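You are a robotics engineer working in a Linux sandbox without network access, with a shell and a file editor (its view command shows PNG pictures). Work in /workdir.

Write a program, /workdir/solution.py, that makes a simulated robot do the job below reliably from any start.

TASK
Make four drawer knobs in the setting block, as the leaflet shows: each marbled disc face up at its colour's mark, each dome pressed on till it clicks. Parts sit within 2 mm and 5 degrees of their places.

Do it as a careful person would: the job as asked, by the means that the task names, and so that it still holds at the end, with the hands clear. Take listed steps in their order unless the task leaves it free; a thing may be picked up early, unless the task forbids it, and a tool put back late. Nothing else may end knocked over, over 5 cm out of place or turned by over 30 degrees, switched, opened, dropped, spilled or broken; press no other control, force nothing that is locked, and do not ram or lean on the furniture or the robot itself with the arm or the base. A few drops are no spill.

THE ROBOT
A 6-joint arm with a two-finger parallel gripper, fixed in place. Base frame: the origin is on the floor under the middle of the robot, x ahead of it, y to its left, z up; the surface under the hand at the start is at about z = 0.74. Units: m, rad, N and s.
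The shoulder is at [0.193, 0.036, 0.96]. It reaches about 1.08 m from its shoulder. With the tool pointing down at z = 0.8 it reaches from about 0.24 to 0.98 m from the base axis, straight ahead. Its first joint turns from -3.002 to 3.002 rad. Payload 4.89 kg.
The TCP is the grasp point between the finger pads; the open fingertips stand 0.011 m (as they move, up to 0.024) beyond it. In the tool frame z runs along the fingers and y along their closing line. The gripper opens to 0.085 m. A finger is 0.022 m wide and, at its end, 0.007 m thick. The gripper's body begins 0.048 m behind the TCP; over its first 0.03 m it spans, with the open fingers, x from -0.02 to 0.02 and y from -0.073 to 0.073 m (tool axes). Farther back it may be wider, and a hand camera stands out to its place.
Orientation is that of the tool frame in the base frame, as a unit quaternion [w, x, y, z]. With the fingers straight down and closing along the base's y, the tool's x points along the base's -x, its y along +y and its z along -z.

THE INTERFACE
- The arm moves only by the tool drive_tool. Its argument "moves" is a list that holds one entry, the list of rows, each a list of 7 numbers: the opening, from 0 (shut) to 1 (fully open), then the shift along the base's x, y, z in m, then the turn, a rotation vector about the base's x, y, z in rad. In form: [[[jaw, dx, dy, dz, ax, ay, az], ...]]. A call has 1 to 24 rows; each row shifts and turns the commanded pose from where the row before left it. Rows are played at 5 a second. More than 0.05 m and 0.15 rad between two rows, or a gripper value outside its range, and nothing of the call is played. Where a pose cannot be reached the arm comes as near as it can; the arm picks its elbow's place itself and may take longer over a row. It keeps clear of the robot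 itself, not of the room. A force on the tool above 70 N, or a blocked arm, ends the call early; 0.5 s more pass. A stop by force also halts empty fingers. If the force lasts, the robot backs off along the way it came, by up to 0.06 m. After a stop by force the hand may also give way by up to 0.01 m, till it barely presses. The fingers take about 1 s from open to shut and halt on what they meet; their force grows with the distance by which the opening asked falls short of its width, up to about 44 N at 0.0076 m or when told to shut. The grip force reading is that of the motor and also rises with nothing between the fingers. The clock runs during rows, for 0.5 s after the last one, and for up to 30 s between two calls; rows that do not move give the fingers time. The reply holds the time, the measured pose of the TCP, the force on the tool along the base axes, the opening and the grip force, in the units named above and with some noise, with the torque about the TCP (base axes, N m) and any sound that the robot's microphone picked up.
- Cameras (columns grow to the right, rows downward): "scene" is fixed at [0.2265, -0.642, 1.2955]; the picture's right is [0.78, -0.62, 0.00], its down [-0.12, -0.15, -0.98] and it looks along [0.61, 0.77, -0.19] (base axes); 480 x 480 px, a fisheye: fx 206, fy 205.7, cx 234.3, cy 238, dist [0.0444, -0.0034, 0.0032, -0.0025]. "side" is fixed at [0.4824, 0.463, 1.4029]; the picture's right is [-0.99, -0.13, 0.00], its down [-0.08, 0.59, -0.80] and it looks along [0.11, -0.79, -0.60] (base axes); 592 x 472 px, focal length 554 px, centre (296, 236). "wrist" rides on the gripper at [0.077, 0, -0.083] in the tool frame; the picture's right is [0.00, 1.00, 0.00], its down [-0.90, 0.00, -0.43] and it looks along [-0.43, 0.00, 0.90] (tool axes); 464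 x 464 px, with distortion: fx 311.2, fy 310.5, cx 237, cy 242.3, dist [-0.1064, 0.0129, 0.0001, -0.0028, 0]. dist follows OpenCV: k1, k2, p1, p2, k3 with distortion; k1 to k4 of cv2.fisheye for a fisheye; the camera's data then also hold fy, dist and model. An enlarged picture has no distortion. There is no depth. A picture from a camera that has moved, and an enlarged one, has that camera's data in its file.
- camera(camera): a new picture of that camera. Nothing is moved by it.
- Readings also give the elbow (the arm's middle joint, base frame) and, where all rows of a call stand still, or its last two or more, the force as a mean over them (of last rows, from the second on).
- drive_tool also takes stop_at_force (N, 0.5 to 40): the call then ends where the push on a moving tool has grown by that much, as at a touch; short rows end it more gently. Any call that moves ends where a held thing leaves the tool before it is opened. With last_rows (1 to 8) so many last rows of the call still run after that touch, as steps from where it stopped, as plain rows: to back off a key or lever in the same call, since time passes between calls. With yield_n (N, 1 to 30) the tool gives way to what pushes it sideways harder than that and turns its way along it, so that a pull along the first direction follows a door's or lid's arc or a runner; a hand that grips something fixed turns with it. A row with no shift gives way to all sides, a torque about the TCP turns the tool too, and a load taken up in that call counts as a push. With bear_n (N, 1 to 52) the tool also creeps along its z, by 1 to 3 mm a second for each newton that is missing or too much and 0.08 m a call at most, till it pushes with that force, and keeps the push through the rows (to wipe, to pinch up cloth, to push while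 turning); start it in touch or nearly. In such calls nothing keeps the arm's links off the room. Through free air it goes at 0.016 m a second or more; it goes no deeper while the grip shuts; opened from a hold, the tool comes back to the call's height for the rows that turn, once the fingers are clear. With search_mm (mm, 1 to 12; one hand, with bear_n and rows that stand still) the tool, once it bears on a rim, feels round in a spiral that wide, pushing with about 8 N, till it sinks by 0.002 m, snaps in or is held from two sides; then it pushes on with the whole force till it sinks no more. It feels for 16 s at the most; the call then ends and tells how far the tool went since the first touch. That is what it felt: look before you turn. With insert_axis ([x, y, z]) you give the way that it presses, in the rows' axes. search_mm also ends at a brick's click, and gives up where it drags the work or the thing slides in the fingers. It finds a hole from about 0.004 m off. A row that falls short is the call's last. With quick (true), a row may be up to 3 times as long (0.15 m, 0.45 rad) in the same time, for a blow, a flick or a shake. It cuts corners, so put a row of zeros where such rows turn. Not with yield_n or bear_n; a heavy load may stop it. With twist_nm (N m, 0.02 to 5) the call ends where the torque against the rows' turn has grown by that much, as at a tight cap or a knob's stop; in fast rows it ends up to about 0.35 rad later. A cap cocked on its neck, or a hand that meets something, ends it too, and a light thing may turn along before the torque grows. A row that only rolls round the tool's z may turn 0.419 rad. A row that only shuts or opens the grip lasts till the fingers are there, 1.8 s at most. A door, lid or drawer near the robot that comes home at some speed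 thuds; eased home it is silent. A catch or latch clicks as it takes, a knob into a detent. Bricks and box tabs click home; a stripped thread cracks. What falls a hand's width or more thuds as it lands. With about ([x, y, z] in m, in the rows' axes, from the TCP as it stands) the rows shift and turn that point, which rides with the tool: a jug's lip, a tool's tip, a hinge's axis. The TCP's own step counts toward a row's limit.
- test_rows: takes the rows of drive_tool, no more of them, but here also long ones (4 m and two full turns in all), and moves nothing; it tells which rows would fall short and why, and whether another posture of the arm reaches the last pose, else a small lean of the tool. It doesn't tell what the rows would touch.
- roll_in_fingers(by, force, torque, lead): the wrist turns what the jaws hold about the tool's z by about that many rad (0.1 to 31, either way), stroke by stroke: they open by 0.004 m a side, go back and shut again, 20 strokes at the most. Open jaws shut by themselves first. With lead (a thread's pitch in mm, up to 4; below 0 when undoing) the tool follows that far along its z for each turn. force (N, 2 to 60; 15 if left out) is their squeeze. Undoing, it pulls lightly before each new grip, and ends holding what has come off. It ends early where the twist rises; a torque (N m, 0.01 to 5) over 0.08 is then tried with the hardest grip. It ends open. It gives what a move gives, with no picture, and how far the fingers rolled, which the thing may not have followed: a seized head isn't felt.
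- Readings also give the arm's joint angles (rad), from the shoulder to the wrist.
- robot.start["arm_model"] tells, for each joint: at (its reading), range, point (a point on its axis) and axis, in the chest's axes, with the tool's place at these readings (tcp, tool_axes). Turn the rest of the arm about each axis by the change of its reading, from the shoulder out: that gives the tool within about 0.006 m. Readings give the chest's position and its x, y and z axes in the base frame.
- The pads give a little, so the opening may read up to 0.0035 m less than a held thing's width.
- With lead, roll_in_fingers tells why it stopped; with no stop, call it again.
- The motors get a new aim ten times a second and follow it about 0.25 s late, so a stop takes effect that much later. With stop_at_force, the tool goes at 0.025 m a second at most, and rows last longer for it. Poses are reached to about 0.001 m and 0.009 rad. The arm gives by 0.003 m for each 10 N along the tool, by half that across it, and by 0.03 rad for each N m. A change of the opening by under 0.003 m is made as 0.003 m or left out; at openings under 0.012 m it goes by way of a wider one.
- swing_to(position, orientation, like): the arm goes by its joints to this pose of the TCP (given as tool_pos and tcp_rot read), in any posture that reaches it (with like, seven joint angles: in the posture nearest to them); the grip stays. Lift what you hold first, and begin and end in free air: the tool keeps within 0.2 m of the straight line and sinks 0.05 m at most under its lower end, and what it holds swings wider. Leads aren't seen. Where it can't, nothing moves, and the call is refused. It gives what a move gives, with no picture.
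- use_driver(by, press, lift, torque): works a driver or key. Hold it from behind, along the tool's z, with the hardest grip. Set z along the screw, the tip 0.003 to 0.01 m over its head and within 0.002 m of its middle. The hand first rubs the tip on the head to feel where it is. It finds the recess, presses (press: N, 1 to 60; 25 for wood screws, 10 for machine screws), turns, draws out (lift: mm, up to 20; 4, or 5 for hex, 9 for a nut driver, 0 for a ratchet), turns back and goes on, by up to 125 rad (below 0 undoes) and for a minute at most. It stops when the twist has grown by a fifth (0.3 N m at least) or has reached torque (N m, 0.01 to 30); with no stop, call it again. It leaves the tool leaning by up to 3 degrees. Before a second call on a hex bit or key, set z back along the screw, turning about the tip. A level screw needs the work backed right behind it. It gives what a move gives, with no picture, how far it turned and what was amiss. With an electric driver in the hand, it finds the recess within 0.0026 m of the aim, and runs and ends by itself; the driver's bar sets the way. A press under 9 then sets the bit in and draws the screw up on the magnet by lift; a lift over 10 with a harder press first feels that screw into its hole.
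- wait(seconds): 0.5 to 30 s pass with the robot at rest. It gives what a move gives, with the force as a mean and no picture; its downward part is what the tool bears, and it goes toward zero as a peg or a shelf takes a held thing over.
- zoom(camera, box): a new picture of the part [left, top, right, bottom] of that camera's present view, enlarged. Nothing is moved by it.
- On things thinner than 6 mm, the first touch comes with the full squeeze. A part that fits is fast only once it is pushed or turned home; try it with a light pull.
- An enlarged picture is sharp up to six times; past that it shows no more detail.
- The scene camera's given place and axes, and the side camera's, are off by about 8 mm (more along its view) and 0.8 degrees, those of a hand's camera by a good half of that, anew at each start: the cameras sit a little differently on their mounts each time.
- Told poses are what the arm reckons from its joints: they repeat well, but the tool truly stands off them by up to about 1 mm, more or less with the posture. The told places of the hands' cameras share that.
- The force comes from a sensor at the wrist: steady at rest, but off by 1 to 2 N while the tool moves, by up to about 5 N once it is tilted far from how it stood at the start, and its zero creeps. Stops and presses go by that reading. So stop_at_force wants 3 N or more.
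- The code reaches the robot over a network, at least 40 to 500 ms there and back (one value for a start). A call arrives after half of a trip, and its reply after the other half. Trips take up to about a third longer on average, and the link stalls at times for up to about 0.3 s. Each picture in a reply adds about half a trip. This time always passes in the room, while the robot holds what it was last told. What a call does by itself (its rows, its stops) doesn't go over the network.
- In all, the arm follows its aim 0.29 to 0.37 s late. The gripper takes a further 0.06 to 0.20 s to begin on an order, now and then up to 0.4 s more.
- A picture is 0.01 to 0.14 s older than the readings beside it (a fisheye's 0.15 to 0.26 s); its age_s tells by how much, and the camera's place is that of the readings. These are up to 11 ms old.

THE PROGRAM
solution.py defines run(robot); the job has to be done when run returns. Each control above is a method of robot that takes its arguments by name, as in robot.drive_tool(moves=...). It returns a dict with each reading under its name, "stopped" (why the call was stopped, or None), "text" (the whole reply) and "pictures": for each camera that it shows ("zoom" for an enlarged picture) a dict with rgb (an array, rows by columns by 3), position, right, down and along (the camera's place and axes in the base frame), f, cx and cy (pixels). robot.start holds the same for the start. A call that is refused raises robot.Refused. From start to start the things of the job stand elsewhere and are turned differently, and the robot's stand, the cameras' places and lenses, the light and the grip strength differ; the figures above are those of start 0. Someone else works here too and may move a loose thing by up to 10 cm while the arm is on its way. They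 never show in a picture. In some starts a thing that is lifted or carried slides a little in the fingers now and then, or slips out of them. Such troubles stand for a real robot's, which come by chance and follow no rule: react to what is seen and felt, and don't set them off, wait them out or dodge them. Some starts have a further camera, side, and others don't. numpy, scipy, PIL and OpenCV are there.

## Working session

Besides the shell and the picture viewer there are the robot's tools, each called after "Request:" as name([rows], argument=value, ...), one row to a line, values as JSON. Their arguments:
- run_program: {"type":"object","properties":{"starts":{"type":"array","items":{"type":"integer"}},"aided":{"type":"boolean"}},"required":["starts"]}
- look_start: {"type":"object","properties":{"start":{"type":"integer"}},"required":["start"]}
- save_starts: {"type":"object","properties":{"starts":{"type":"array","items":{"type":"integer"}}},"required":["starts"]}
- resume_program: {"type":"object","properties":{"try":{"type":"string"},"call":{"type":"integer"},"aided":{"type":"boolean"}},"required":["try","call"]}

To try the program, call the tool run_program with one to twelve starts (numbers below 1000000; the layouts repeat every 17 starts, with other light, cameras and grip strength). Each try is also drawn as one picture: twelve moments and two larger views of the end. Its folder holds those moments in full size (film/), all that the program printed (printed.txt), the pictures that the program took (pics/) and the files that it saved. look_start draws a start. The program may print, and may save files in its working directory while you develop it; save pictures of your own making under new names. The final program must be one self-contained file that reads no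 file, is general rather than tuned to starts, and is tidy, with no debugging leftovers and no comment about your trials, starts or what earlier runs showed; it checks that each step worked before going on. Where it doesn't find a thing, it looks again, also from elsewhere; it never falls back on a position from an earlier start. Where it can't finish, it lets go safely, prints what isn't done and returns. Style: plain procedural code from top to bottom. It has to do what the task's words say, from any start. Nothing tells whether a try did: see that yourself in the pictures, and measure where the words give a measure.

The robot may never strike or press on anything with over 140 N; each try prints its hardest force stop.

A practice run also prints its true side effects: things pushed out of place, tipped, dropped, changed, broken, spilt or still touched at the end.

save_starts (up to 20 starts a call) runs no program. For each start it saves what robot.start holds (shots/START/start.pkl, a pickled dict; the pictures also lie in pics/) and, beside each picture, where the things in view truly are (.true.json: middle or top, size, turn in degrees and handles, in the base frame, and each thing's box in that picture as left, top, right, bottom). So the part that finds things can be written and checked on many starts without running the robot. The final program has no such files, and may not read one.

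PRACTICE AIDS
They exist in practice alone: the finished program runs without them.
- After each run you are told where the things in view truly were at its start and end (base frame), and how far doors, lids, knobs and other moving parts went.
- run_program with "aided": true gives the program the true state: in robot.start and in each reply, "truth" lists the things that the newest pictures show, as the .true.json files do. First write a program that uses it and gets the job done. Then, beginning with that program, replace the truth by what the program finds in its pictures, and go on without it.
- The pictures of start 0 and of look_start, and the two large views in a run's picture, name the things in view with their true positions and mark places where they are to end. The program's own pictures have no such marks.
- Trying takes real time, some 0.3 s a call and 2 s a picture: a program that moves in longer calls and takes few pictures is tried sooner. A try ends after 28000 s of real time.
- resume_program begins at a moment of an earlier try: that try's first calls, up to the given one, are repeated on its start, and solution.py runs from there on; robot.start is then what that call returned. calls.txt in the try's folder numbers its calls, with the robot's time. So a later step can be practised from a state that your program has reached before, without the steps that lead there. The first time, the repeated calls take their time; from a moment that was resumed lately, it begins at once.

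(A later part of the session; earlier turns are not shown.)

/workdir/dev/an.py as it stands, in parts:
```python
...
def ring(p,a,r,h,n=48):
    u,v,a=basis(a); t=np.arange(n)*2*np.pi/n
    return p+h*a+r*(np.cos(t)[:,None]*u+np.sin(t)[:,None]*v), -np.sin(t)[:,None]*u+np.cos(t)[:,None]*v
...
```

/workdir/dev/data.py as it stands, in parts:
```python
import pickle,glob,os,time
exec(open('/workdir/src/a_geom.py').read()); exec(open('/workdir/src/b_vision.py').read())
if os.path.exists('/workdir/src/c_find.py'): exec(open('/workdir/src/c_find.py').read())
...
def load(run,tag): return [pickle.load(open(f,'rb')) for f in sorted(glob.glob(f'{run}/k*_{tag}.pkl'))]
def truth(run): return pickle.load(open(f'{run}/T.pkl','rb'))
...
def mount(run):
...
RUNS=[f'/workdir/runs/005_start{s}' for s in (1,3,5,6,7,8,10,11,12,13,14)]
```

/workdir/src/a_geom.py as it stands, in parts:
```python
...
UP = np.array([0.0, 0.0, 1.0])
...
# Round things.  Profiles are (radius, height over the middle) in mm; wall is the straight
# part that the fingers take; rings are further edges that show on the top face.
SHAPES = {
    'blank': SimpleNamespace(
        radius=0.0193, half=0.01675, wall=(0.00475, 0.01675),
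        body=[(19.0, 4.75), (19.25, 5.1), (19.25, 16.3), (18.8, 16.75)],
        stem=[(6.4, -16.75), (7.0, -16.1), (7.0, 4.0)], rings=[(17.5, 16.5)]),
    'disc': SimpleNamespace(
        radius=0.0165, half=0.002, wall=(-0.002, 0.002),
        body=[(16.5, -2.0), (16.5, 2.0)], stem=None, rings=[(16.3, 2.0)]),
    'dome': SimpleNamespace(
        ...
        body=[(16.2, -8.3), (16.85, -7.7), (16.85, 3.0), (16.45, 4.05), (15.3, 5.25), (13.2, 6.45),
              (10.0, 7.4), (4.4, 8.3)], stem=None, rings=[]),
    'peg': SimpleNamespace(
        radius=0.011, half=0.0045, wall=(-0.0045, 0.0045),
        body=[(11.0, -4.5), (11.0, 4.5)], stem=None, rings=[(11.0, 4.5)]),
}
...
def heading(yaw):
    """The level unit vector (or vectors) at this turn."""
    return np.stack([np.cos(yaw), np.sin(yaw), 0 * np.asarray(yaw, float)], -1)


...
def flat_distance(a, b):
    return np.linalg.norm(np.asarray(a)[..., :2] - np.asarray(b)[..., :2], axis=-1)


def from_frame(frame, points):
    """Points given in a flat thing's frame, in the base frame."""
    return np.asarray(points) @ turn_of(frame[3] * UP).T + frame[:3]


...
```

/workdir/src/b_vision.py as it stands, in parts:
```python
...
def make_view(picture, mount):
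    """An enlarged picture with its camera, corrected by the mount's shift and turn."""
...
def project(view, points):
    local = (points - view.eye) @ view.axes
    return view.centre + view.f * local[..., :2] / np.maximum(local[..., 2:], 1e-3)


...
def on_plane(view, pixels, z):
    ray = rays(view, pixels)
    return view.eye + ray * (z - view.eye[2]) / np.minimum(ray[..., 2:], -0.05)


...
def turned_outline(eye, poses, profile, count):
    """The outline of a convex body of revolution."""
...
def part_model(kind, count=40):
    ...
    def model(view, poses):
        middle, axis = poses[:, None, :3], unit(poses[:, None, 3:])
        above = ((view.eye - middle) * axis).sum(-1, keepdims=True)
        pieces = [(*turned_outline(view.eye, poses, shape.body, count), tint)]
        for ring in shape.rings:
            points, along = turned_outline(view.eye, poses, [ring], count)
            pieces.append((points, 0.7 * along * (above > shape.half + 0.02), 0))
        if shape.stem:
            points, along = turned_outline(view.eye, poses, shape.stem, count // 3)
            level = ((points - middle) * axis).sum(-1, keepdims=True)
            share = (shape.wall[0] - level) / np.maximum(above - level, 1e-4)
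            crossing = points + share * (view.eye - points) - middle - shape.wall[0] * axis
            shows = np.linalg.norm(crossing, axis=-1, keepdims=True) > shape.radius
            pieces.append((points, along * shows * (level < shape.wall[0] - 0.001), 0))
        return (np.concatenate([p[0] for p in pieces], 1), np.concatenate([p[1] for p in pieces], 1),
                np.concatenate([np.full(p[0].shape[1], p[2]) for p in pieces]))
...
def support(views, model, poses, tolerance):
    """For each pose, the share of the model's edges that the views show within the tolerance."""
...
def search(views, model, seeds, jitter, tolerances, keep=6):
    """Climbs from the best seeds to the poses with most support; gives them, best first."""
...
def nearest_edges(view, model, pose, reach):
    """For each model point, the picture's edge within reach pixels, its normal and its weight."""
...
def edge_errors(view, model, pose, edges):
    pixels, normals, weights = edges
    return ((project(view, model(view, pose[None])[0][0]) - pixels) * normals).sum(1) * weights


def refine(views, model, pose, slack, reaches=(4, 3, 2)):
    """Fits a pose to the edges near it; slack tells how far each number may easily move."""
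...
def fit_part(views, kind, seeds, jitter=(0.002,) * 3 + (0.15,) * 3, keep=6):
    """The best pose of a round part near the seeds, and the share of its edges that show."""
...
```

View /workdir/my/m.png

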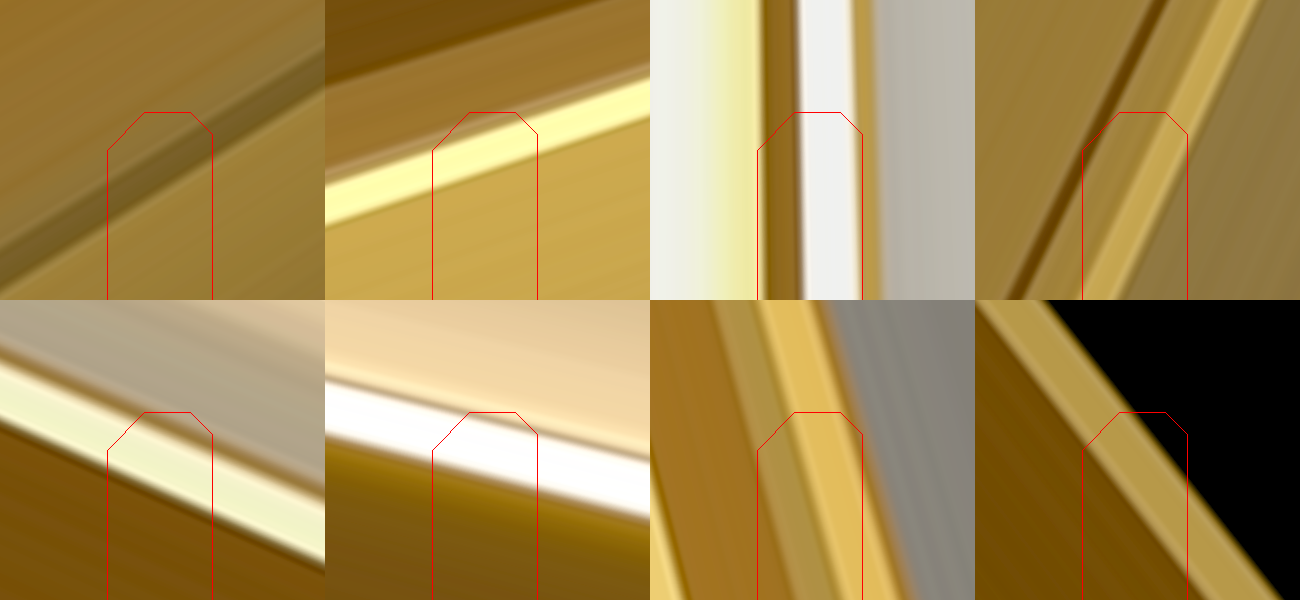

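```bash
cd /workdir; python3 - <<'E'
s=open('src/a_geom.py').read()
s=s.replace("rings are further edges that show on the top face.","ring is a further edge on the top face, of which the half nearer\n# to the camera (1) or farther from it (-1) shows.")
s=s.replace("rings=[(17.5, 16.5)]","ring=(17.2, 15.9, -1)").replace("rings=[(16.3, 2.0)]","ring=(16.3, 2.0, 1)").replace("rings=[]","ring=None").replace("rings=[(11.0, 4.5)]","ring=(11.0, 4.5, 1)")
open('src/a_geom.py','w').write(s)
s=open('src/b_vision.py').read()
s=s.replace("""        for ring in shape.rings:
            points, along = turned_outline(view.eye, poses, [ring], count)
            pieces.append((points, 0.7 * along * (above > shape.half + 0.02), 0))
""","""        if shape.ring:
            points, along = turned_outline(view.eye, poses, [shape.ring[:2]], count)
            half = np.cos((np.arange(count) + 0.5) * 2 * math.pi / count) * shape.ring[2] > 0
            pieces.append((points[:, half], along[:, half] * (above > shape.half + 0.02), 0))
""")
open('src/b_vision.py','w').write(s)
E
cat > /tmp/d.py <<'E'
exec(open('/workdir/dev/data.py').read())
p=np.load('my/cal5.npy'); sh=SHAPES['blank']; base=part_model('blank',104); sd=SHAPES['disc']; based=part_model('disc',96)
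def model(view,P):
    R,hb,ri,hi=P[0,6:]; ht=16.75; hb=np.clip(hb,3.3,5.2)
    sh.body=[(R-.3,hb),(R,5.3),(R,ht-.5),(R-.5,ht)]; sh.ring=(ri,hi,-1); return base(view,P[:,:6])
def modeld(view,P):
    R,hb,ri,hi=P[0,6:]
    sd.body=[(R+.001,hb),(R,2.)]; sd.ring=(ri,2.,1); return based(view,P[:,:6])
for kind,m,g in (('blank',model,[19.3,4.3,17.15,16.]),('disc',modeld,[16.5,-2,16.3,2])):
  out=[]
  for run in RUNS:
    mt=mount(run); K=load(run,kind); V=[make_view(k['pic'],mt) for k in K[-2:]]
    c=on_plane(V[0],[232,232],.757); tc=min([t['centre'] for t in truth(run) if t['name'].endswith(kind)],key=lambda t:flat_distance(t,c))
    m(V[0],np.r_[c,UP,g][None]); c=fit_part(V,kind,np.r_[tc,UP][None],(.002,)*3+(1e-4,)*3)[0][:3]
    x=refine(V,m,np.r_[c,UP,g],[.001]*3+[1e-4]*3+[1,1,1,1],(4,3,2,2,1.5))
    out.append(np.r_[(x[2]-tc[2])*1000,x[6:],[np.sqrt(np.mean(np.clip(edge_errors(v,m,x,nearest_edges(v,m,x,2)),-1,1)**2)) for v in V]])
  print(kind,np.median(out,0),np.std(out,0))
E
python3 /tmp/d.py
```

```text
blank [-0.21 19.45  4.13 17.19 16.07  0.33  0.38] [0.74 0.03 0.1  0.03 0.05 0.03 0.16]
disc [-0.26 16.35 -2.03 16.34  2.    0.48  0.46] [0.69 0.08 0.29 0.21 0.   0.14 0.14]
```

```bash
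cd /workdir
python3 - <<'E'
s=open('src/a_geom.py').read()
s=s.replace("radius=0.0193, half=0.01675, wall=(0.00475, 0.01675)","radius=0.0194, half=0.01675, wall=(0.0045, 0.0163)")
s=s.replace("[(19.0, 4.75), (19.25, 5.1), (19.25, 16.3), (18.8, 16.75)]","[(19.15, 4.15), (19.45, 5.3), (19.45, 16.25), (18.95, 16.75)]").replace("ring=(17.2, 15.9, -1)","ring=(17.2, 16.05, -1)")
s=s.replace("body=[(16.5, -2.0), (16.5, 2.0)]","body=[(16.4, -2.0), (16.4, 2.0)]").replace("ring=(16.3, 2.0, 1)","ring=(16.35, 2.0, 1)")
open('src/a_geom.py','w').write(s)
E
cat > /tmp/d.py <<'E'
exec(open('/workdir/dev/data.py').read())
ims=[]
for s,name,z,i in ((7,'blanks board',.761,1),(7,'blanks board',.749,1),(8,'dome board',.758,3),(8,'dome board',.749,3)):
    run=f'/workdir/runs/005_start{s}'; t=[t for t in truth(run) if t['name']==name][0]; v=make_view(load(run,'over')[i]['pic'],mount(run))
    fr=np.r_[t['centre'][:2],z+(-.0015 if s==8 else .0008),np.radians(t['yaw'])]
    X,Y=np.meshgrid(np.arange(-390,390)/3000,np.arange(240,-240,-1)/3000)
    im=cv2.remap(v.rgb,project(v,from_frame(fr,np.stack([X,Y,0*X],-1))).astype(np.float32),None,cv2.INTER_CUBIC)
    for x in range(0,780,30):
        for y in range(0,480,30): cv2.circle(im,(x,y),3 if x==390 or y==240 else 1,(255,0,0),-1)
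    ims.append(im)
cv2.imwrite('my/m.png',np.vstack([np.hstack(ims[:2]),np.hstack(ims[2:])])[:,:,::-1])
def lm(view,P):
    out=[];al=[]
    for p in P:
        w,d,h,z0=p[4:]; C=np.array([(-w,0,z0),(w,0,z0),(w,d,h),(-w,d,h)]); L=np.concatenate([np.linspace(a,b,25,endpoint=False) for a,b in zip(C,np.roll(C,-1,0))]); L=from_frame(p[:4],L); E=np.roll(L,-1,0)
        out.append((L+E)/2); al.append(E-L)
    return np.array(out),np.array(al),np.zeros(100)
for run in RUNS:
    t=[t for t in truth(run) if 'leaflet' in t['name']]
    if not t: continue
    t=t[0]; y=np.radians(t['yaw']); V=[make_view(k['pic'],mount(run)) for k in load(run,'survey')[1:]]
    x0=np.r_[np.r_[t['centre'][:2],.74]-.0965*heading(y+np.pi/2),y,.21,.125,.265,0.001]
    x=search(V,lm,np.array([x0+[0,0,0,0,0,d,0,0] for d in np.arange(-.05,.05,.004)]),[.002,.002,0,.005,.001,.004,.001,0],(.004,.002),1)[0]
    x=refine(V,lm,x,[.002,.002,1e-6,.01,.002,.004,.002,1e-6],(2,1.5)); print((x-x0)[:4]*1000,x[4:]*1000,support(V,lm,x[None],.002))
E
python3 /tmp/d.py
```

```text
[ 4.47 -1.93  0.   -4.48] [212.04 150.12 264.14   1.  ] [0.72]
[ 0.3  -3.43  0.   -7.54] [211.35 149.36 263.63   1.  ] [0.67]
[-0.61  1.8   0.    2.31] [210.48 151.97 265.41   1.  ] [0.71]
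[ 5.06  0.99  0.   -8.76] [212.07 149.87 265.     1.  ] [0.69]
[1.85 0.48 0.   4.87] [210.68 151.52 267.15   1.  ] [0.67]
[ 5.44 -1.2   0.   -2.48] [212.14 148.89 263.7    1.  ] [0.75]
[ 4.88 -0.89  0.   -9.85] [211.6  149.17 264.05   1.  ] [0.72]
[ 6.99 -2.42  0.   -0.24] [211.95 145.07 265.64   1.  ] [0.67]
[-1.74  0.84  0.    2.38] [210.64 152.51 267.43   1.  ] [0.64]
[ 5.73 -3.74  0.    5.9 ] [212.03 148.78 264.96   1.  ] [0.71]
```

View /workdir/my/m.png

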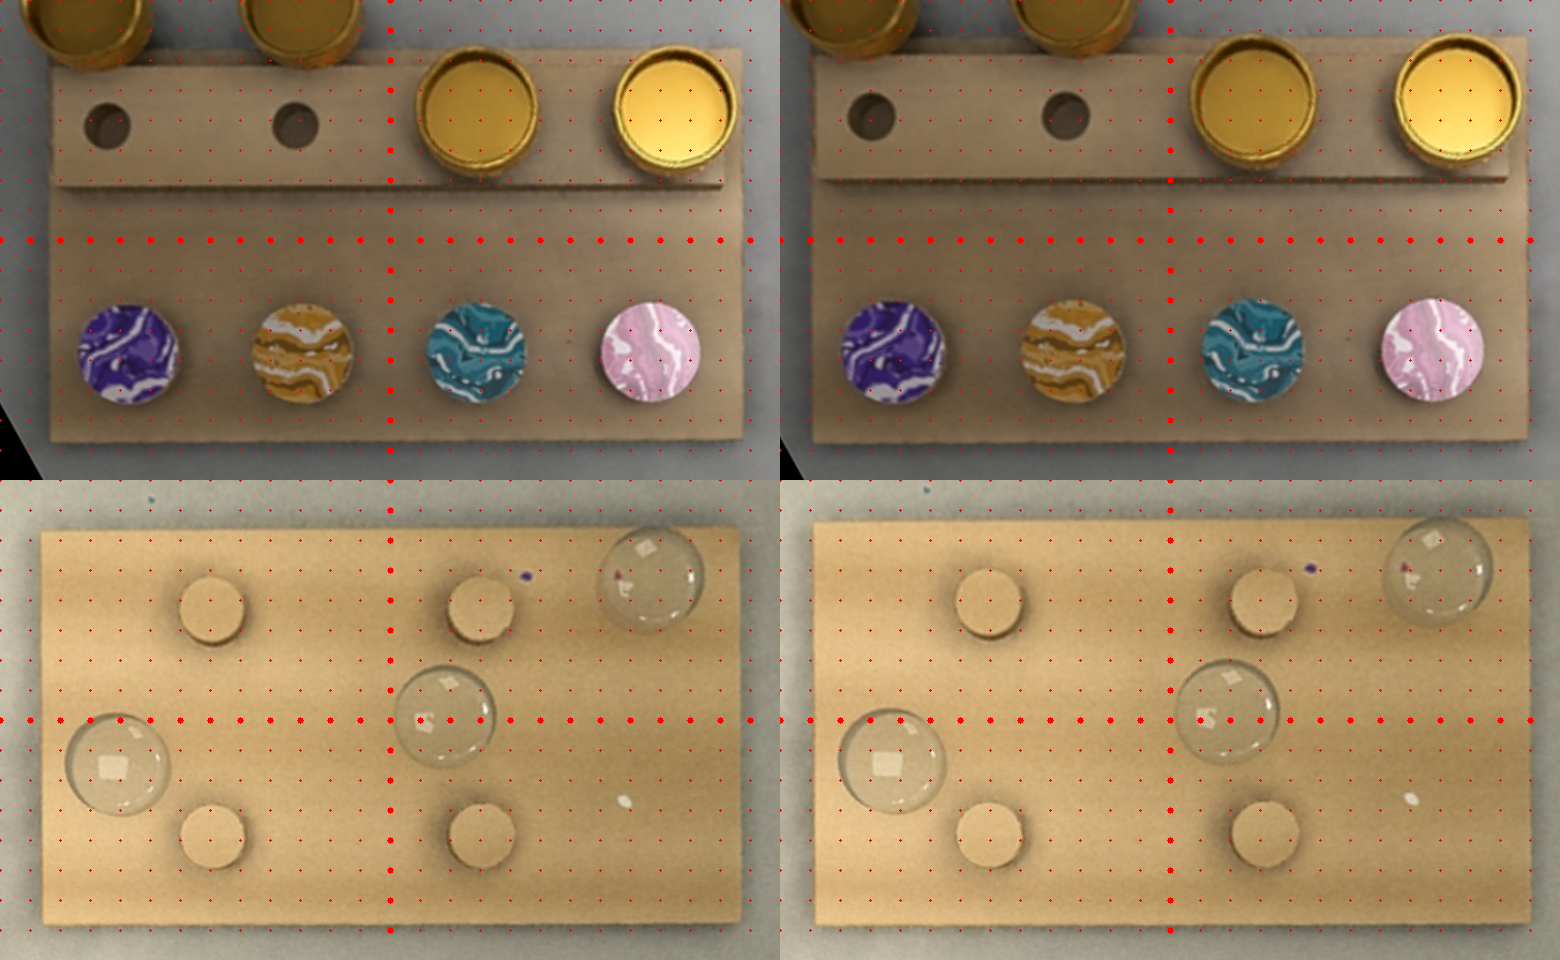

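```bash
cd /workdir && ls && ls src dev runs && cat src/a_geom.py
```

```text
dev
my
pics
runs
shots
solution.py
src
start0
dev:
an.py
base.py
data.py
e1.py
e2.py
e3.py
e4.py
mont.py

runs:
002_start0
003_start5
004_start0
005_start1
005_start10
005_start11
005_start12
005_start13
005_start14
005_start16
005_start3
005_start5
005_start6
005_start7
005_start8

src:
a_geom.py
b_vision.py
"""Makes four drawer knobs in the setting block: blanks, then discs, then domes.

Everything is found with the wrist camera, by fitting the known shapes of the parts to the
edges in its pictures.  A part's pose is six numbers: its middle and its axis (the way that
points up in the finished knob).  The pose of a flat thing is x, y, z and its turn.
"""
import math
from types import SimpleNamespace

import cv2
import numpy as np
from scipy.optimize import least_squares
from scipy.spatial.transform import Rotation

# ---------------------------------------------------------------- the things of the job

UP = np.array([0.0, 0.0, 1.0])
HUES = {'gold': 38, 'teal': 188, 'purple': 260, 'pink': 330}

# The block's pose is the middle of its row of holes, on its top; the marks lie toward -y.
BLOCK_HEIGHT = 0.032
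BLOCK_X, BLOCK_Y = (-0.125, 0.125), (-0.049, 0.035)
HOLE_X = (np.arange(4) - 1.5) * 0.062
HOLE_RADIUS, HOLE_DEPTH = 0.00728, 0.0145
MARK_Y, MARK_HALF_LENGTH, MARK_HALF_WIDTH = -0.039, 0.01885, 0.007

BOARD_X, BOARD_Y, BOARD_HEIGHT = (-0.12, 0.12), (-0.068, 0.068), 0.009
PEG_TOP, RACK_TOP = 0.018, 0.021
CUP_DEPTH = 0.009

# Round things.  Profiles are (radius, height over the middle) in mm; wall is the straight
# part that the fingers take; ring is a further edge on the top face, of which the half nearer
# to the camera (1) or farther from it (-1) shows.
SHAPES = {
    'blank': SimpleNamespace(
        radius=0.0194, half=0.01675, wall=(0.0045, 0.0163),
        body=[(19.15, 4.15), (19.45, 5.3), (19.45, 16.25), (18.95, 16.75)],
        stem=[(6.4, -16.75), (7.0, -16.1), (7.0, 4.0)], ring=(17.2, 16.05, -1)),
    'disc': SimpleNamespace(
        radius=0.0165, half=0.002, wall=(-0.002, 0.002),
        body=[(16.4, -2.0), (16.4, 2.0)], stem=None, ring=(16.35, 2.0, 1)),
    'dome': SimpleNamespace(
        radius=0.0169, half=0.0083, wall=(-0.0077, 0.003),
        body=[(16.2, -8.3), (16.85, -7.7), (16.85, 3.0), (16.45, 4.05), (15.3, 5.25), (13.2, 6.45),
              (10.0, 7.4), (4.4, 8.3)], stem=None, ring=None),
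    'peg': SimpleNamespace(
        radius=0.011, half=0.0045, wall=(-0.0045, 0.0045),
        body=[(11.0, -4.5), (11.0, 4.5)], stem=None, ring=(11.0, 4.5, 1)),
}

rng = np.random.default_rng(0)


# ---------------------------------------------------------------- geometry

def unit(v):
    return v / (np.linalg.norm(v, axis=-1, keepdims=True) + 1e-12)


def wrap(angle):
    return (angle + math.pi) % (2 * math.pi) - math.pi


def heading(yaw):
    """The level unit vector (or vectors) at this turn."""
    return np.stack([np.cos(yaw), np.sin(yaw), 0 * np.asarray(yaw, float)], -1)


def turn_of(rotvec):
    return Rotation.from_rotvec(rotvec).as_matrix()


def rotvec_of(matrix):
    return Rotation.from_matrix(matrix).as_rotvec()


def angle_between(a, b):
    return math.acos(np.clip(unit(a) @ unit(b), -1, 1))


def flat_distance(a, b):
    return np.linalg.norm(np.asarray(a)[..., :2] - np.asarray(b)[..., :2], axis=-1)


def from_frame(frame, points):
    """Points given in a flat thing's frame, in the base frame."""
    return np.asarray(points) @ turn_of(frame[3] * UP).T + frame[:3]


def to_frame(frame, points):
    return (np.asarray(points) - frame[:3]) @ turn_of(frame[3] * UP)


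def grid_round(centre, reach, step):
    """A level square grid of points."""
    line = np.arange(-reach, reach + step / 2, step)
    x, y = np.meshgrid(line, line)
    return np.stack([x, y, 0 * x], -1) + centre
```

```bash
cd /workdir && cat src/b_vision.py && cat dev/data.py
```

```text
# ---------------------------------------------------------------- pictures

def make_view(picture, mount):
    """An enlarged picture with its camera, corrected by the mount's shift and turn."""
    axes = np.array([picture['right'], picture['down'], picture['along']]).T
    return SimpleNamespace(
        picture=picture, rgb=picture['rgb'], f=picture['f'], cache={},
        centre=np.array([picture['cx'], picture['cy']]) - 0.5,
        eye=picture['position'] + axes @ mount[:3], axes=axes @ turn_of(mount[3:]))


def project(view, points):
    local = (points - view.eye) @ view.axes
    return view.centre + view.f * local[..., :2] / np.maximum(local[..., 2:], 1e-3)


def rays(view, pixels):
    flat = (np.asarray(pixels) - view.centre) / view.f
    return unit(np.concatenate([flat, np.ones_like(flat[..., :1])], -1) @ view.axes.T)


def on_plane(view, pixels, z):
    ray = rays(view, pixels)
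    return view.eye + ray * (z - view.eye[2]) / np.minimum(ray[..., 2:], -0.05)


def pixel_index(view, pixels):
    """Row, column, and whether the place lies in the picture."""
    top = np.array(view.rgb.shape[1::-1]) - 3
    index = np.rint(np.clip(pixels, 2, top)).astype(int)
    return index[..., 1], index[..., 0], ((pixels > 2) & (pixels < top)).all(-1)


def log_image(view):
    if 'log' not in view.cache:
        view.cache['log'] = np.log(view.rgb.astype(np.float32) + 25)
    return view.cache['log']


def blueness(view):
    """High on the clear domes, low on wood and lowest on brass, in light and shade alike."""
    if 'blue' not in view.cache:
        image = log_image(view)
        view.cache['blue'] = cv2.GaussianBlur(image[..., 2] - image[..., 0], (0, 0), 1.2)
    return view.cache['blue']


def colour_masks(view):
    """Where the picture shows each of the four colours."""
    if 'colours' not in view.cache:
        smooth = cv2.GaussianBlur(view.rgb.astype(np.float32) / 255, (0, 0), 0.7)
        hue, saturation, value = cv2.split(cv2.cvtColor(smooth, cv2.COLOR_RGB2HSV))
        view.cache['colours'] = {
            name: (abs((hue - middle + 180) % 360 - 180) < 24) & (value > 0.12)
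            & (saturation > (0.58 if name == 'gold' else 0.3)) for name, middle in HUES.items()}
    return view.cache['colours']


def colour_shares(view, points):
    row, column, _ = pixel_index(view, project(view, points))
    return {name: mask[row, column].mean() for name, mask in colour_masks(view).items()}


def edge_maps(view, spread):
    """For twelve directions: how sure an edge lies within spread pixels, from 0 to 1."""
    if 'edges' not in view.cache:
        smooth = cv2.GaussianBlur(log_image(view), (0, 0), 0.8)
        gx, gy = (cv2.Sobel(smooth, -1, 1 - k, k, scale=1 / 8) for k in (0, 1))
        y, x = np.mgrid[-5:6, -5:6]
        slopes, peaks = [], []
        for c, s, _ in heading(np.arange(12) * math.pi / 12):
            kernel = np.exp(-(x * c + y * s) ** 2 / 0.7 - (y * c - x * s) ** 2 / 10)
            slope = cv2.filter2D(gx * float(c) + gy * float(s), -1, kernel / kernel.sum())
            slope = np.sqrt(cv2.transform(slope * slope, np.ones((1, 3))))
            sides = [np.roll(slope, (round(k * s), round(k * c)), (0, 1)) for k in (-4, 4)]
            slopes.append(slope)
            peaks.append(slope - np.minimum(*sides))
        slopes = np.array(slopes)
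        noise = float(np.quantile(slopes[:, ::4, ::4], 0.4)) + 0.0005
        sure = np.clip((np.array(peaks) - 2 * noise) / (2 * noise + 0.008), 0, 1)
        view.cache['edges'] = sure * (slopes / (slopes.max(0) + 1e-9)) ** 3
    spread = max(1, round(spread))
    if spread not in view.cache:
        disk = cv2.getStructuringElement(cv2.MORPH_ELLIPSE, (2 * spread - 1,) * 2)
        view.cache[spread] = np.array([cv2.GaussianBlur(cv2.dilate(layer, disk), (0, 0), 0.6 * spread)
                                       for layer in view.cache['edges']])
    return view.cache[spread]


# ---------------------------------------------------------------- outlines
# A model takes a view and many poses.  For each it gives points on the edges that should
# show, the stretch of edge that each point stands for (zero if hidden; it runs clockwise
# as the camera sees it), and the step in blueness that is expected on crossing it inward.

def turned_outline(eye, poses, profile, count):
    """The outline of a convex body of revolution."""
    radius, height = np.array(profile).T / 1000
    middle, axis = poses[:, None, :3], unit(poses[:, None, 3:])
    above = ((eye - middle) * axis).sum(-1, keepdims=True)
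    beside = eye - middle - above * axis
    distance = np.linalg.norm(beside, axis=-1, keepdims=True)
    near = unit(beside)
    side = np.cross(axis, near)
    angles = (np.arange(count)[:, None] + 0.5) * 2 * math.pi / count
    steep = (radius - distance * np.cos(angles)) / np.maximum((above - height) * np.sign(above), 1e-4)
    ring = steep.argmax(-1)[..., None]
    points = [middle + height[ring] * axis
              + radius[ring] * (np.cos(angles) * near + np.sin(angles) * side)]
    along = [(np.sin(angles) * near - np.cos(angles) * side)
             * np.sign(above) * radius[ring] * 2 * math.pi / count]
    wall = height[radius == radius.max()]
    if len(wall) == 2:
        cosine = np.minimum(radius.max() / (distance + 1e-9), 1)
        pieces = math.ceil((wall[1] - wall[0]) * count / (2 * math.pi * radius.max()))
        length = (wall[1] - wall[0]) / pieces
        levels = wall[0] + (np.arange(pieces)[:, None] + 0.5) * length
        for sign in (-1, 1):
            outward = cosine * near + sign * np.sqrt(1 - cosine ** 2) * side
            points.append(middle + levels * axis + radius.max() * outward)
            along.append(-sign * length * axis * (cosine < 1) + 0 * levels)
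    return np.concatenate(points, 1), np.concatenate(along, 1)


def part_model(kind, count=40):
    shape = SHAPES[kind]
    tint = {'dome': 0.05, 'blank': -0.15}.get(kind, 0)

    def model(view, poses):
        middle, axis = poses[:, None, :3], unit(poses[:, None, 3:])
        above = ((view.eye - middle) * axis).sum(-1, keepdims=True)
        pieces = [(*turned_outline(view.eye, poses, shape.body, count), tint)]
        if shape.ring:
            points, along = turned_outline(view.eye, poses, [shape.ring[:2]], count)
            half = np.cos((np.arange(count) + 0.5) * 2 * math.pi / count) * shape.ring[2] > 0
            pieces.append((points[:, half], along[:, half] * (above > shape.half + 0.02), 0))
        if shape.stem:
            points, along = turned_outline(view.eye, poses, shape.stem, count // 3)
            level = ((points - middle) * axis).sum(-1, keepdims=True)
            share = (shape.wall[0] - level) / np.maximum(above - level, 1e-4)
            crossing = points + share * (view.eye - points) - middle - shape.wall[0] * axis
            shows = np.linalg.norm(crossing, axis=-1, keepdims=True) > shape.radius
            pieces.append((points, along * shows * (level < shape.wall[0] - 0.001), 0))
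        return (np.concatenate([p[0] for p in pieces], 1), np.concatenate([p[1] for p in pieces], 1),
                np.concatenate([np.full(p[0].shape[1], p[2]) for p in pieces]))
    return model


def flat_model(loops):
    """The model of closed lines (lists of x, y) drawn on a level face."""
    starts = np.concatenate(loops)
    ends = np.concatenate([np.roll(loop, -1, 0) for loop in loops])
    middles, stretches = (starts + ends) / 2, ends - starts

    def model(view, poses):
        axes = np.stack([heading(poses[:, 3]), heading(poses[:, 3] + math.pi / 2)], 1)
        return poses[:, None, :3] + middles @ axes, stretches @ axes, np.zeros(len(middles))
    return model


def rectangle(xs, ys, step):
    corners = np.array([(xs[0], ys[0]), (xs[1], ys[0]), (xs[1], ys[1]), (xs[0], ys[1])])
    return np.concatenate([np.linspace(a, b, round(np.linalg.norm(b - a) / step), endpoint=False)
                           for a, b in zip(corners, np.roll(corners, -1, 0))])


def block_model(holes, border=False):
    """The block's marks, with the given holes and, if asked, the border of its top."""
    circle = heading((np.arange(20) + 0.5) * math.pi / 10 - math.pi / 2)[:, :2] / math.cos(math.pi / 20)
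    straight = MARK_HALF_LENGTH - MARK_HALF_WIDTH
    half = np.concatenate([MARK_HALF_WIDTH * circle[:10] + (straight, 0),
                           [(x, MARK_HALF_WIDTH) for x in np.linspace(straight, -straight, 9)[1:-1]]])
    loops = [np.concatenate([half, -half]) + (x, MARK_Y) for x in HOLE_X]
    loops += [HOLE_RADIUS * circle + (HOLE_X[k], 0) for k in holes]
    return flat_model(loops + ([rectangle(BLOCK_X, BLOCK_Y, 0.012)] if border else []))


# ---------------------------------------------------------------- fitting

def picture_outline(view, model, poses):
    """A model's edges in a picture: pixels, inward normals, lengths in pixels and tints."""
    points, along, tint = model(view, poses)
    pixels = project(view, points)
    stretch = (project(view, points + 0.01 * along) - pixels) * 100
    length = np.linalg.norm(stretch, axis=-1)
    return pixels, stretch[..., ::-1] * (-1, 1) / (length[..., None] + 1e-9), length, tint


def support(views, model, poses, tolerance):
    """For each pose, the share of the model's edges that the views show within the tolerance."""
    total = 0
    for view in views:
        scale = view.f / max((poses[:, :3].mean(0) - view.eye) @ view.axes[:, 2], 0.05)
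        pixels, inward, length, tint = picture_outline(view, model, poses)
        row, column, inside = pixel_index(view, pixels)
        direction = np.rint(np.arctan2(inward[..., 1], inward[..., 0]) * 12 / math.pi).astype(int) % 12
        found = edge_maps(view, min(tolerance * scale, 12))[direction, row, column]
        if tint.any():
            offset = inward * (2 + (tolerance + 0.0005) * scale)
            step = (blueness(view)[pixel_index(view, pixels + offset)[:2]]
                    - blueness(view)[pixel_index(view, pixels - offset)[:2]])
            agrees = np.where(tint == 0, 1, np.clip(step / np.where(tint == 0, 1, tint), -1, 1))
            found = found * (0.55 + 0.45 * agrees)
        total = total + (np.where(inside, found, 0.2) * length).sum(1) / (length.sum(1) + 1e-9)
    return total / len(views)


def search(views, model, seeds, jitter, tolerances, keep=6):
    """Climbs from the best seeds to the poses with most support; gives them, best first."""
    scores = np.concatenate([support(views, model, seeds[k:k + 3000], tolerances[0])
                             for k in range(0, len(seeds), 3000)])
    poses = []
    while len(poses) < keep and scores.max() > 0:
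        poses.append(seeds[scores.argmax()])
        scores[(abs(seeds - poses[-1]) <= 2 * np.asarray(jitter) + 1e-9).all(1)] = -1
    poses = np.array(poses or seeds[:1])
    for tolerance in tolerances:
        for size in (1, 0.7, 0.5, 0.3):
            steps = rng.normal(size=(len(poses), 50, len(jitter))) * jitter
            steps[:, 0] = 0
            trials = poses[:, None] + steps * size * tolerance / tolerances[0]
            scores = support(views, model, trials.reshape(-1, len(jitter)), tolerance).reshape(-1, 50)
            poses = trials[np.arange(len(poses)), scores.argmax(1)]
    return poses[np.argsort(-scores.max(1))]


def nearest_edges(view, model, pose, reach):
    """For each model point, the picture's edge within reach pixels, its normal and its weight."""
    pixels, inward, length, _ = (item[0] for item in picture_outline(view, model, pose[None]))
    if 'smooth' not in view.cache:
        view.cache['smooth'] = cv2.GaussianBlur(view.rgb.astype(np.float32), (0, 0), 0.8)
    offsets = np.arange(-math.ceil(reach) - 1.5, math.ceil(reach) + 1.6, 0.5)
    lines = pixels[:, None] + offsets[:, None] * inward[:, None]
    sideways = inward[:, None, ::-1] * (-1, 1)
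    profile = sum(cv2.remap(view.cache['smooth'], (lines + k * sideways).astype(np.float32), None,
                            cv2.INTER_CUBIC, borderMode=cv2.BORDER_REPLICATE) for k in (-1.5, 0, 1.5))
    slope = np.linalg.norm(profile[:, 2:] - profile[:, :-2], axis=-1) / 3
    before, here, after, offsets = slope[:, :-2], slope[:, 1:-1], slope[:, 2:], offsets[2:-2]
    merit = (here >= before) * (here > after) * np.sqrt(here) * np.exp(-0.5 * (offsets / reach) ** 2)
    best = np.arange(len(pixels)), merit.argmax(1)
    bend = np.minimum(before[best] - 2 * here[best] + after[best], -1e-6)
    shift = offsets[best[1]] + np.clip(0.25 * (before[best] - after[best]) / bend, -0.5, 0.5)
    weight = np.minimum(here[best] / 6, 1) * (merit[best] > 0) * pixel_index(view, pixels)[2]
    return pixels + shift[:, None] * inward, inward, weight * np.minimum(length / length.mean(), 1)


def edge_errors(view, model, pose, edges):
    pixels, normals, weights = edges
    return ((project(view, model(view, pose[None])[0][0]) - pixels) * normals).sum(1) * weights


def refine(views, model, pose, slack, reaches=(4, 3, 2)):
    """Fits a pose to the edges near it; slack tells how far each number may easily move."""
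    slack, change = np.asarray(slack, float), np.zeros(len(pose))
    for reach in reaches:
        edges = [nearest_edges(view, model, pose + change * slack, reach) for view in views]
        change = least_squares(
            lambda c: np.concatenate([edge_errors(view, model, pose + c * slack, found)
                                      for view, found in zip(views, edges)] + [0.3 * c]),
            change, loss='cauchy', f_scale=reach / 3, max_nfev=12).x
    return pose + change * slack


def fit_part(views, kind, seeds, jitter=(0.002,) * 3 + (0.15,) * 3, keep=6):
    """The best pose of a round part near the seeds, and the share of its edges that show."""
    model = part_model(kind, 72)
    poses = search(views, part_model(kind, 32), seeds, jitter, (0.0015, 0.0007), keep)[:3]
    poses = np.array([refine(views, model, pose, jitter) for pose in poses])
    poses[:, 3:] = unit(poses[:, 3:])
    scores = support(views, model, poses, 0.0003)
    return poses[scores.argmax()], scores.max()


def resting_height(kind, axes):
    """How high a part's middle stands over its lowest point."""
    shape = SHAPES[kind]
    radius, height = np.array(shape.body + (shape.stem or [])).T / 1000
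    upward = unit(np.asarray(axes))[..., 2:]
    return (radius * np.sqrt(1 - np.minimum(upward ** 2, 1)) - height * upward).max(-1)


def loose_seeds(kind, eye, place, floor):
    """Poses that a part may have that was seen from eye at place: any tilt, any support."""
    axes = [UP, -UP]
    for tilt, count in ((0.4, 8), (1.03, 16), (1.57, 16), (2.7, 6)):
        axes += list(heading(np.arange(count) * 2 * math.pi / count) * math.sin(tilt) + UP * math.cos(tilt))
    seeds = []
    for axis in axes:
        for lift in np.arange(0, 0.022 if abs(axis[2]) > 0.9 else 0.01, 0.003):
            z = floor + lift + resting_height(kind, axis)
            middles = grid_round(eye + (place - eye) * (z - eye[2]) / (place[2] - eye[2]), 0.009, 0.003)
            seeds += [np.r_[middle, axis] for middle in middles.reshape(-1, 3)]
    return np.array(seeds)


import pickle,glob,os,time
exec(open('/workdir/src/a_geom.py').read()); exec(open('/workdir/src/b_vision.py').read())
if os.path.exists('/workdir/src/c_find.py'): exec(open('/workdir/src/c_find.py').read())
np.set_printoptions(precision=2,suppress=True,linewidth=170)
def load(run,tag): return [pickle.load(open(f,'rb')) for f in sorted(glob.glob(f'{run}/k*_{tag}.pkl'))]
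def truth(run): return pickle.load(open(f'{run}/T.pkl','rb'))
def tblock(T):
    tb=[t for t in T if 'setting block' in t['name']][0]; y=math.radians(tb['yaw'])
    return np.r_[np.array(tb['centre'])+[-0.007*math.sin(y),0.007*math.cos(y),0.016],y]
def mount(run):
    f=f'{run}/mount.npy'
    if not os.path.exists(f):
        x0=tblock(truth(run)); m=block_model(range(4)); V=[make_view(k['pic'],np.zeros(6)) for k in load(run,'cal')]; E=[]
        for v in V:
            seeds=np.array([np.r_[p,x0[3]] for z in (-.006,0,.006) for p in grid_round(x0[:3]+z*UP,.012,.003).reshape(-1,3)])
            x=search([v],m,seeds,(.002,.002,.003,.02),(.002,.001),3)[0]; x=refine([v],m,x,(.002,.002,.002,.02)); E.append(nearest_edges(v,m,x,2))
        o=least_squares(lambda p:np.concatenate([edge_errors(make_view(v.picture,p[:6]),m,p[6:],e) for v,e in zip(V,E)]),np.r_[np.zeros(6),x0],loss='cauchy',f_scale=.4,x_scale=1e-3)
        print(run,o.x[:6]*1000,(o.x[6:]-x0)*1000,np.median(abs(o.fun)).round(3)); np.save(f,o.x[:6])
    return np.load(f)
def overlay(v,model,pose,col=(255,0,0),im=None):
    im=v.rgb.copy() if im is None else im
    px,n,l,_=picture_outline(v,model,pose[None])
    for q,w in zip(px[0],l[0]):
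        if w>0 and abs(q).max()<2000: cv2.circle(im,tuple(np.round(q*8).astype(int).tolist()),8,col,-1,cv2.LINE_AA,3)
    return im
def label(im,s): cv2.putText(im,s,(3,16),0,.55,(255,0,0),2); return im
def sheet(ims,n,sz,out='/workdir/my/m.png'):
    ims=[cv2.resize(i,(sz,sz),interpolation=cv2.INTER_AREA) for i in ims]
    while len(ims)%n: ims.append(ims[0]*0)
    cv2.imwrite(out,np.vstack([np.hstack(ims[i:i+n]) for i in range(0,len(ims),n)])[:,:,::-1])
RUNS=[f'/workdir/runs/005_start{s}' for s in (1,3,5,6,7,8,10,11,12,13,14)]
```

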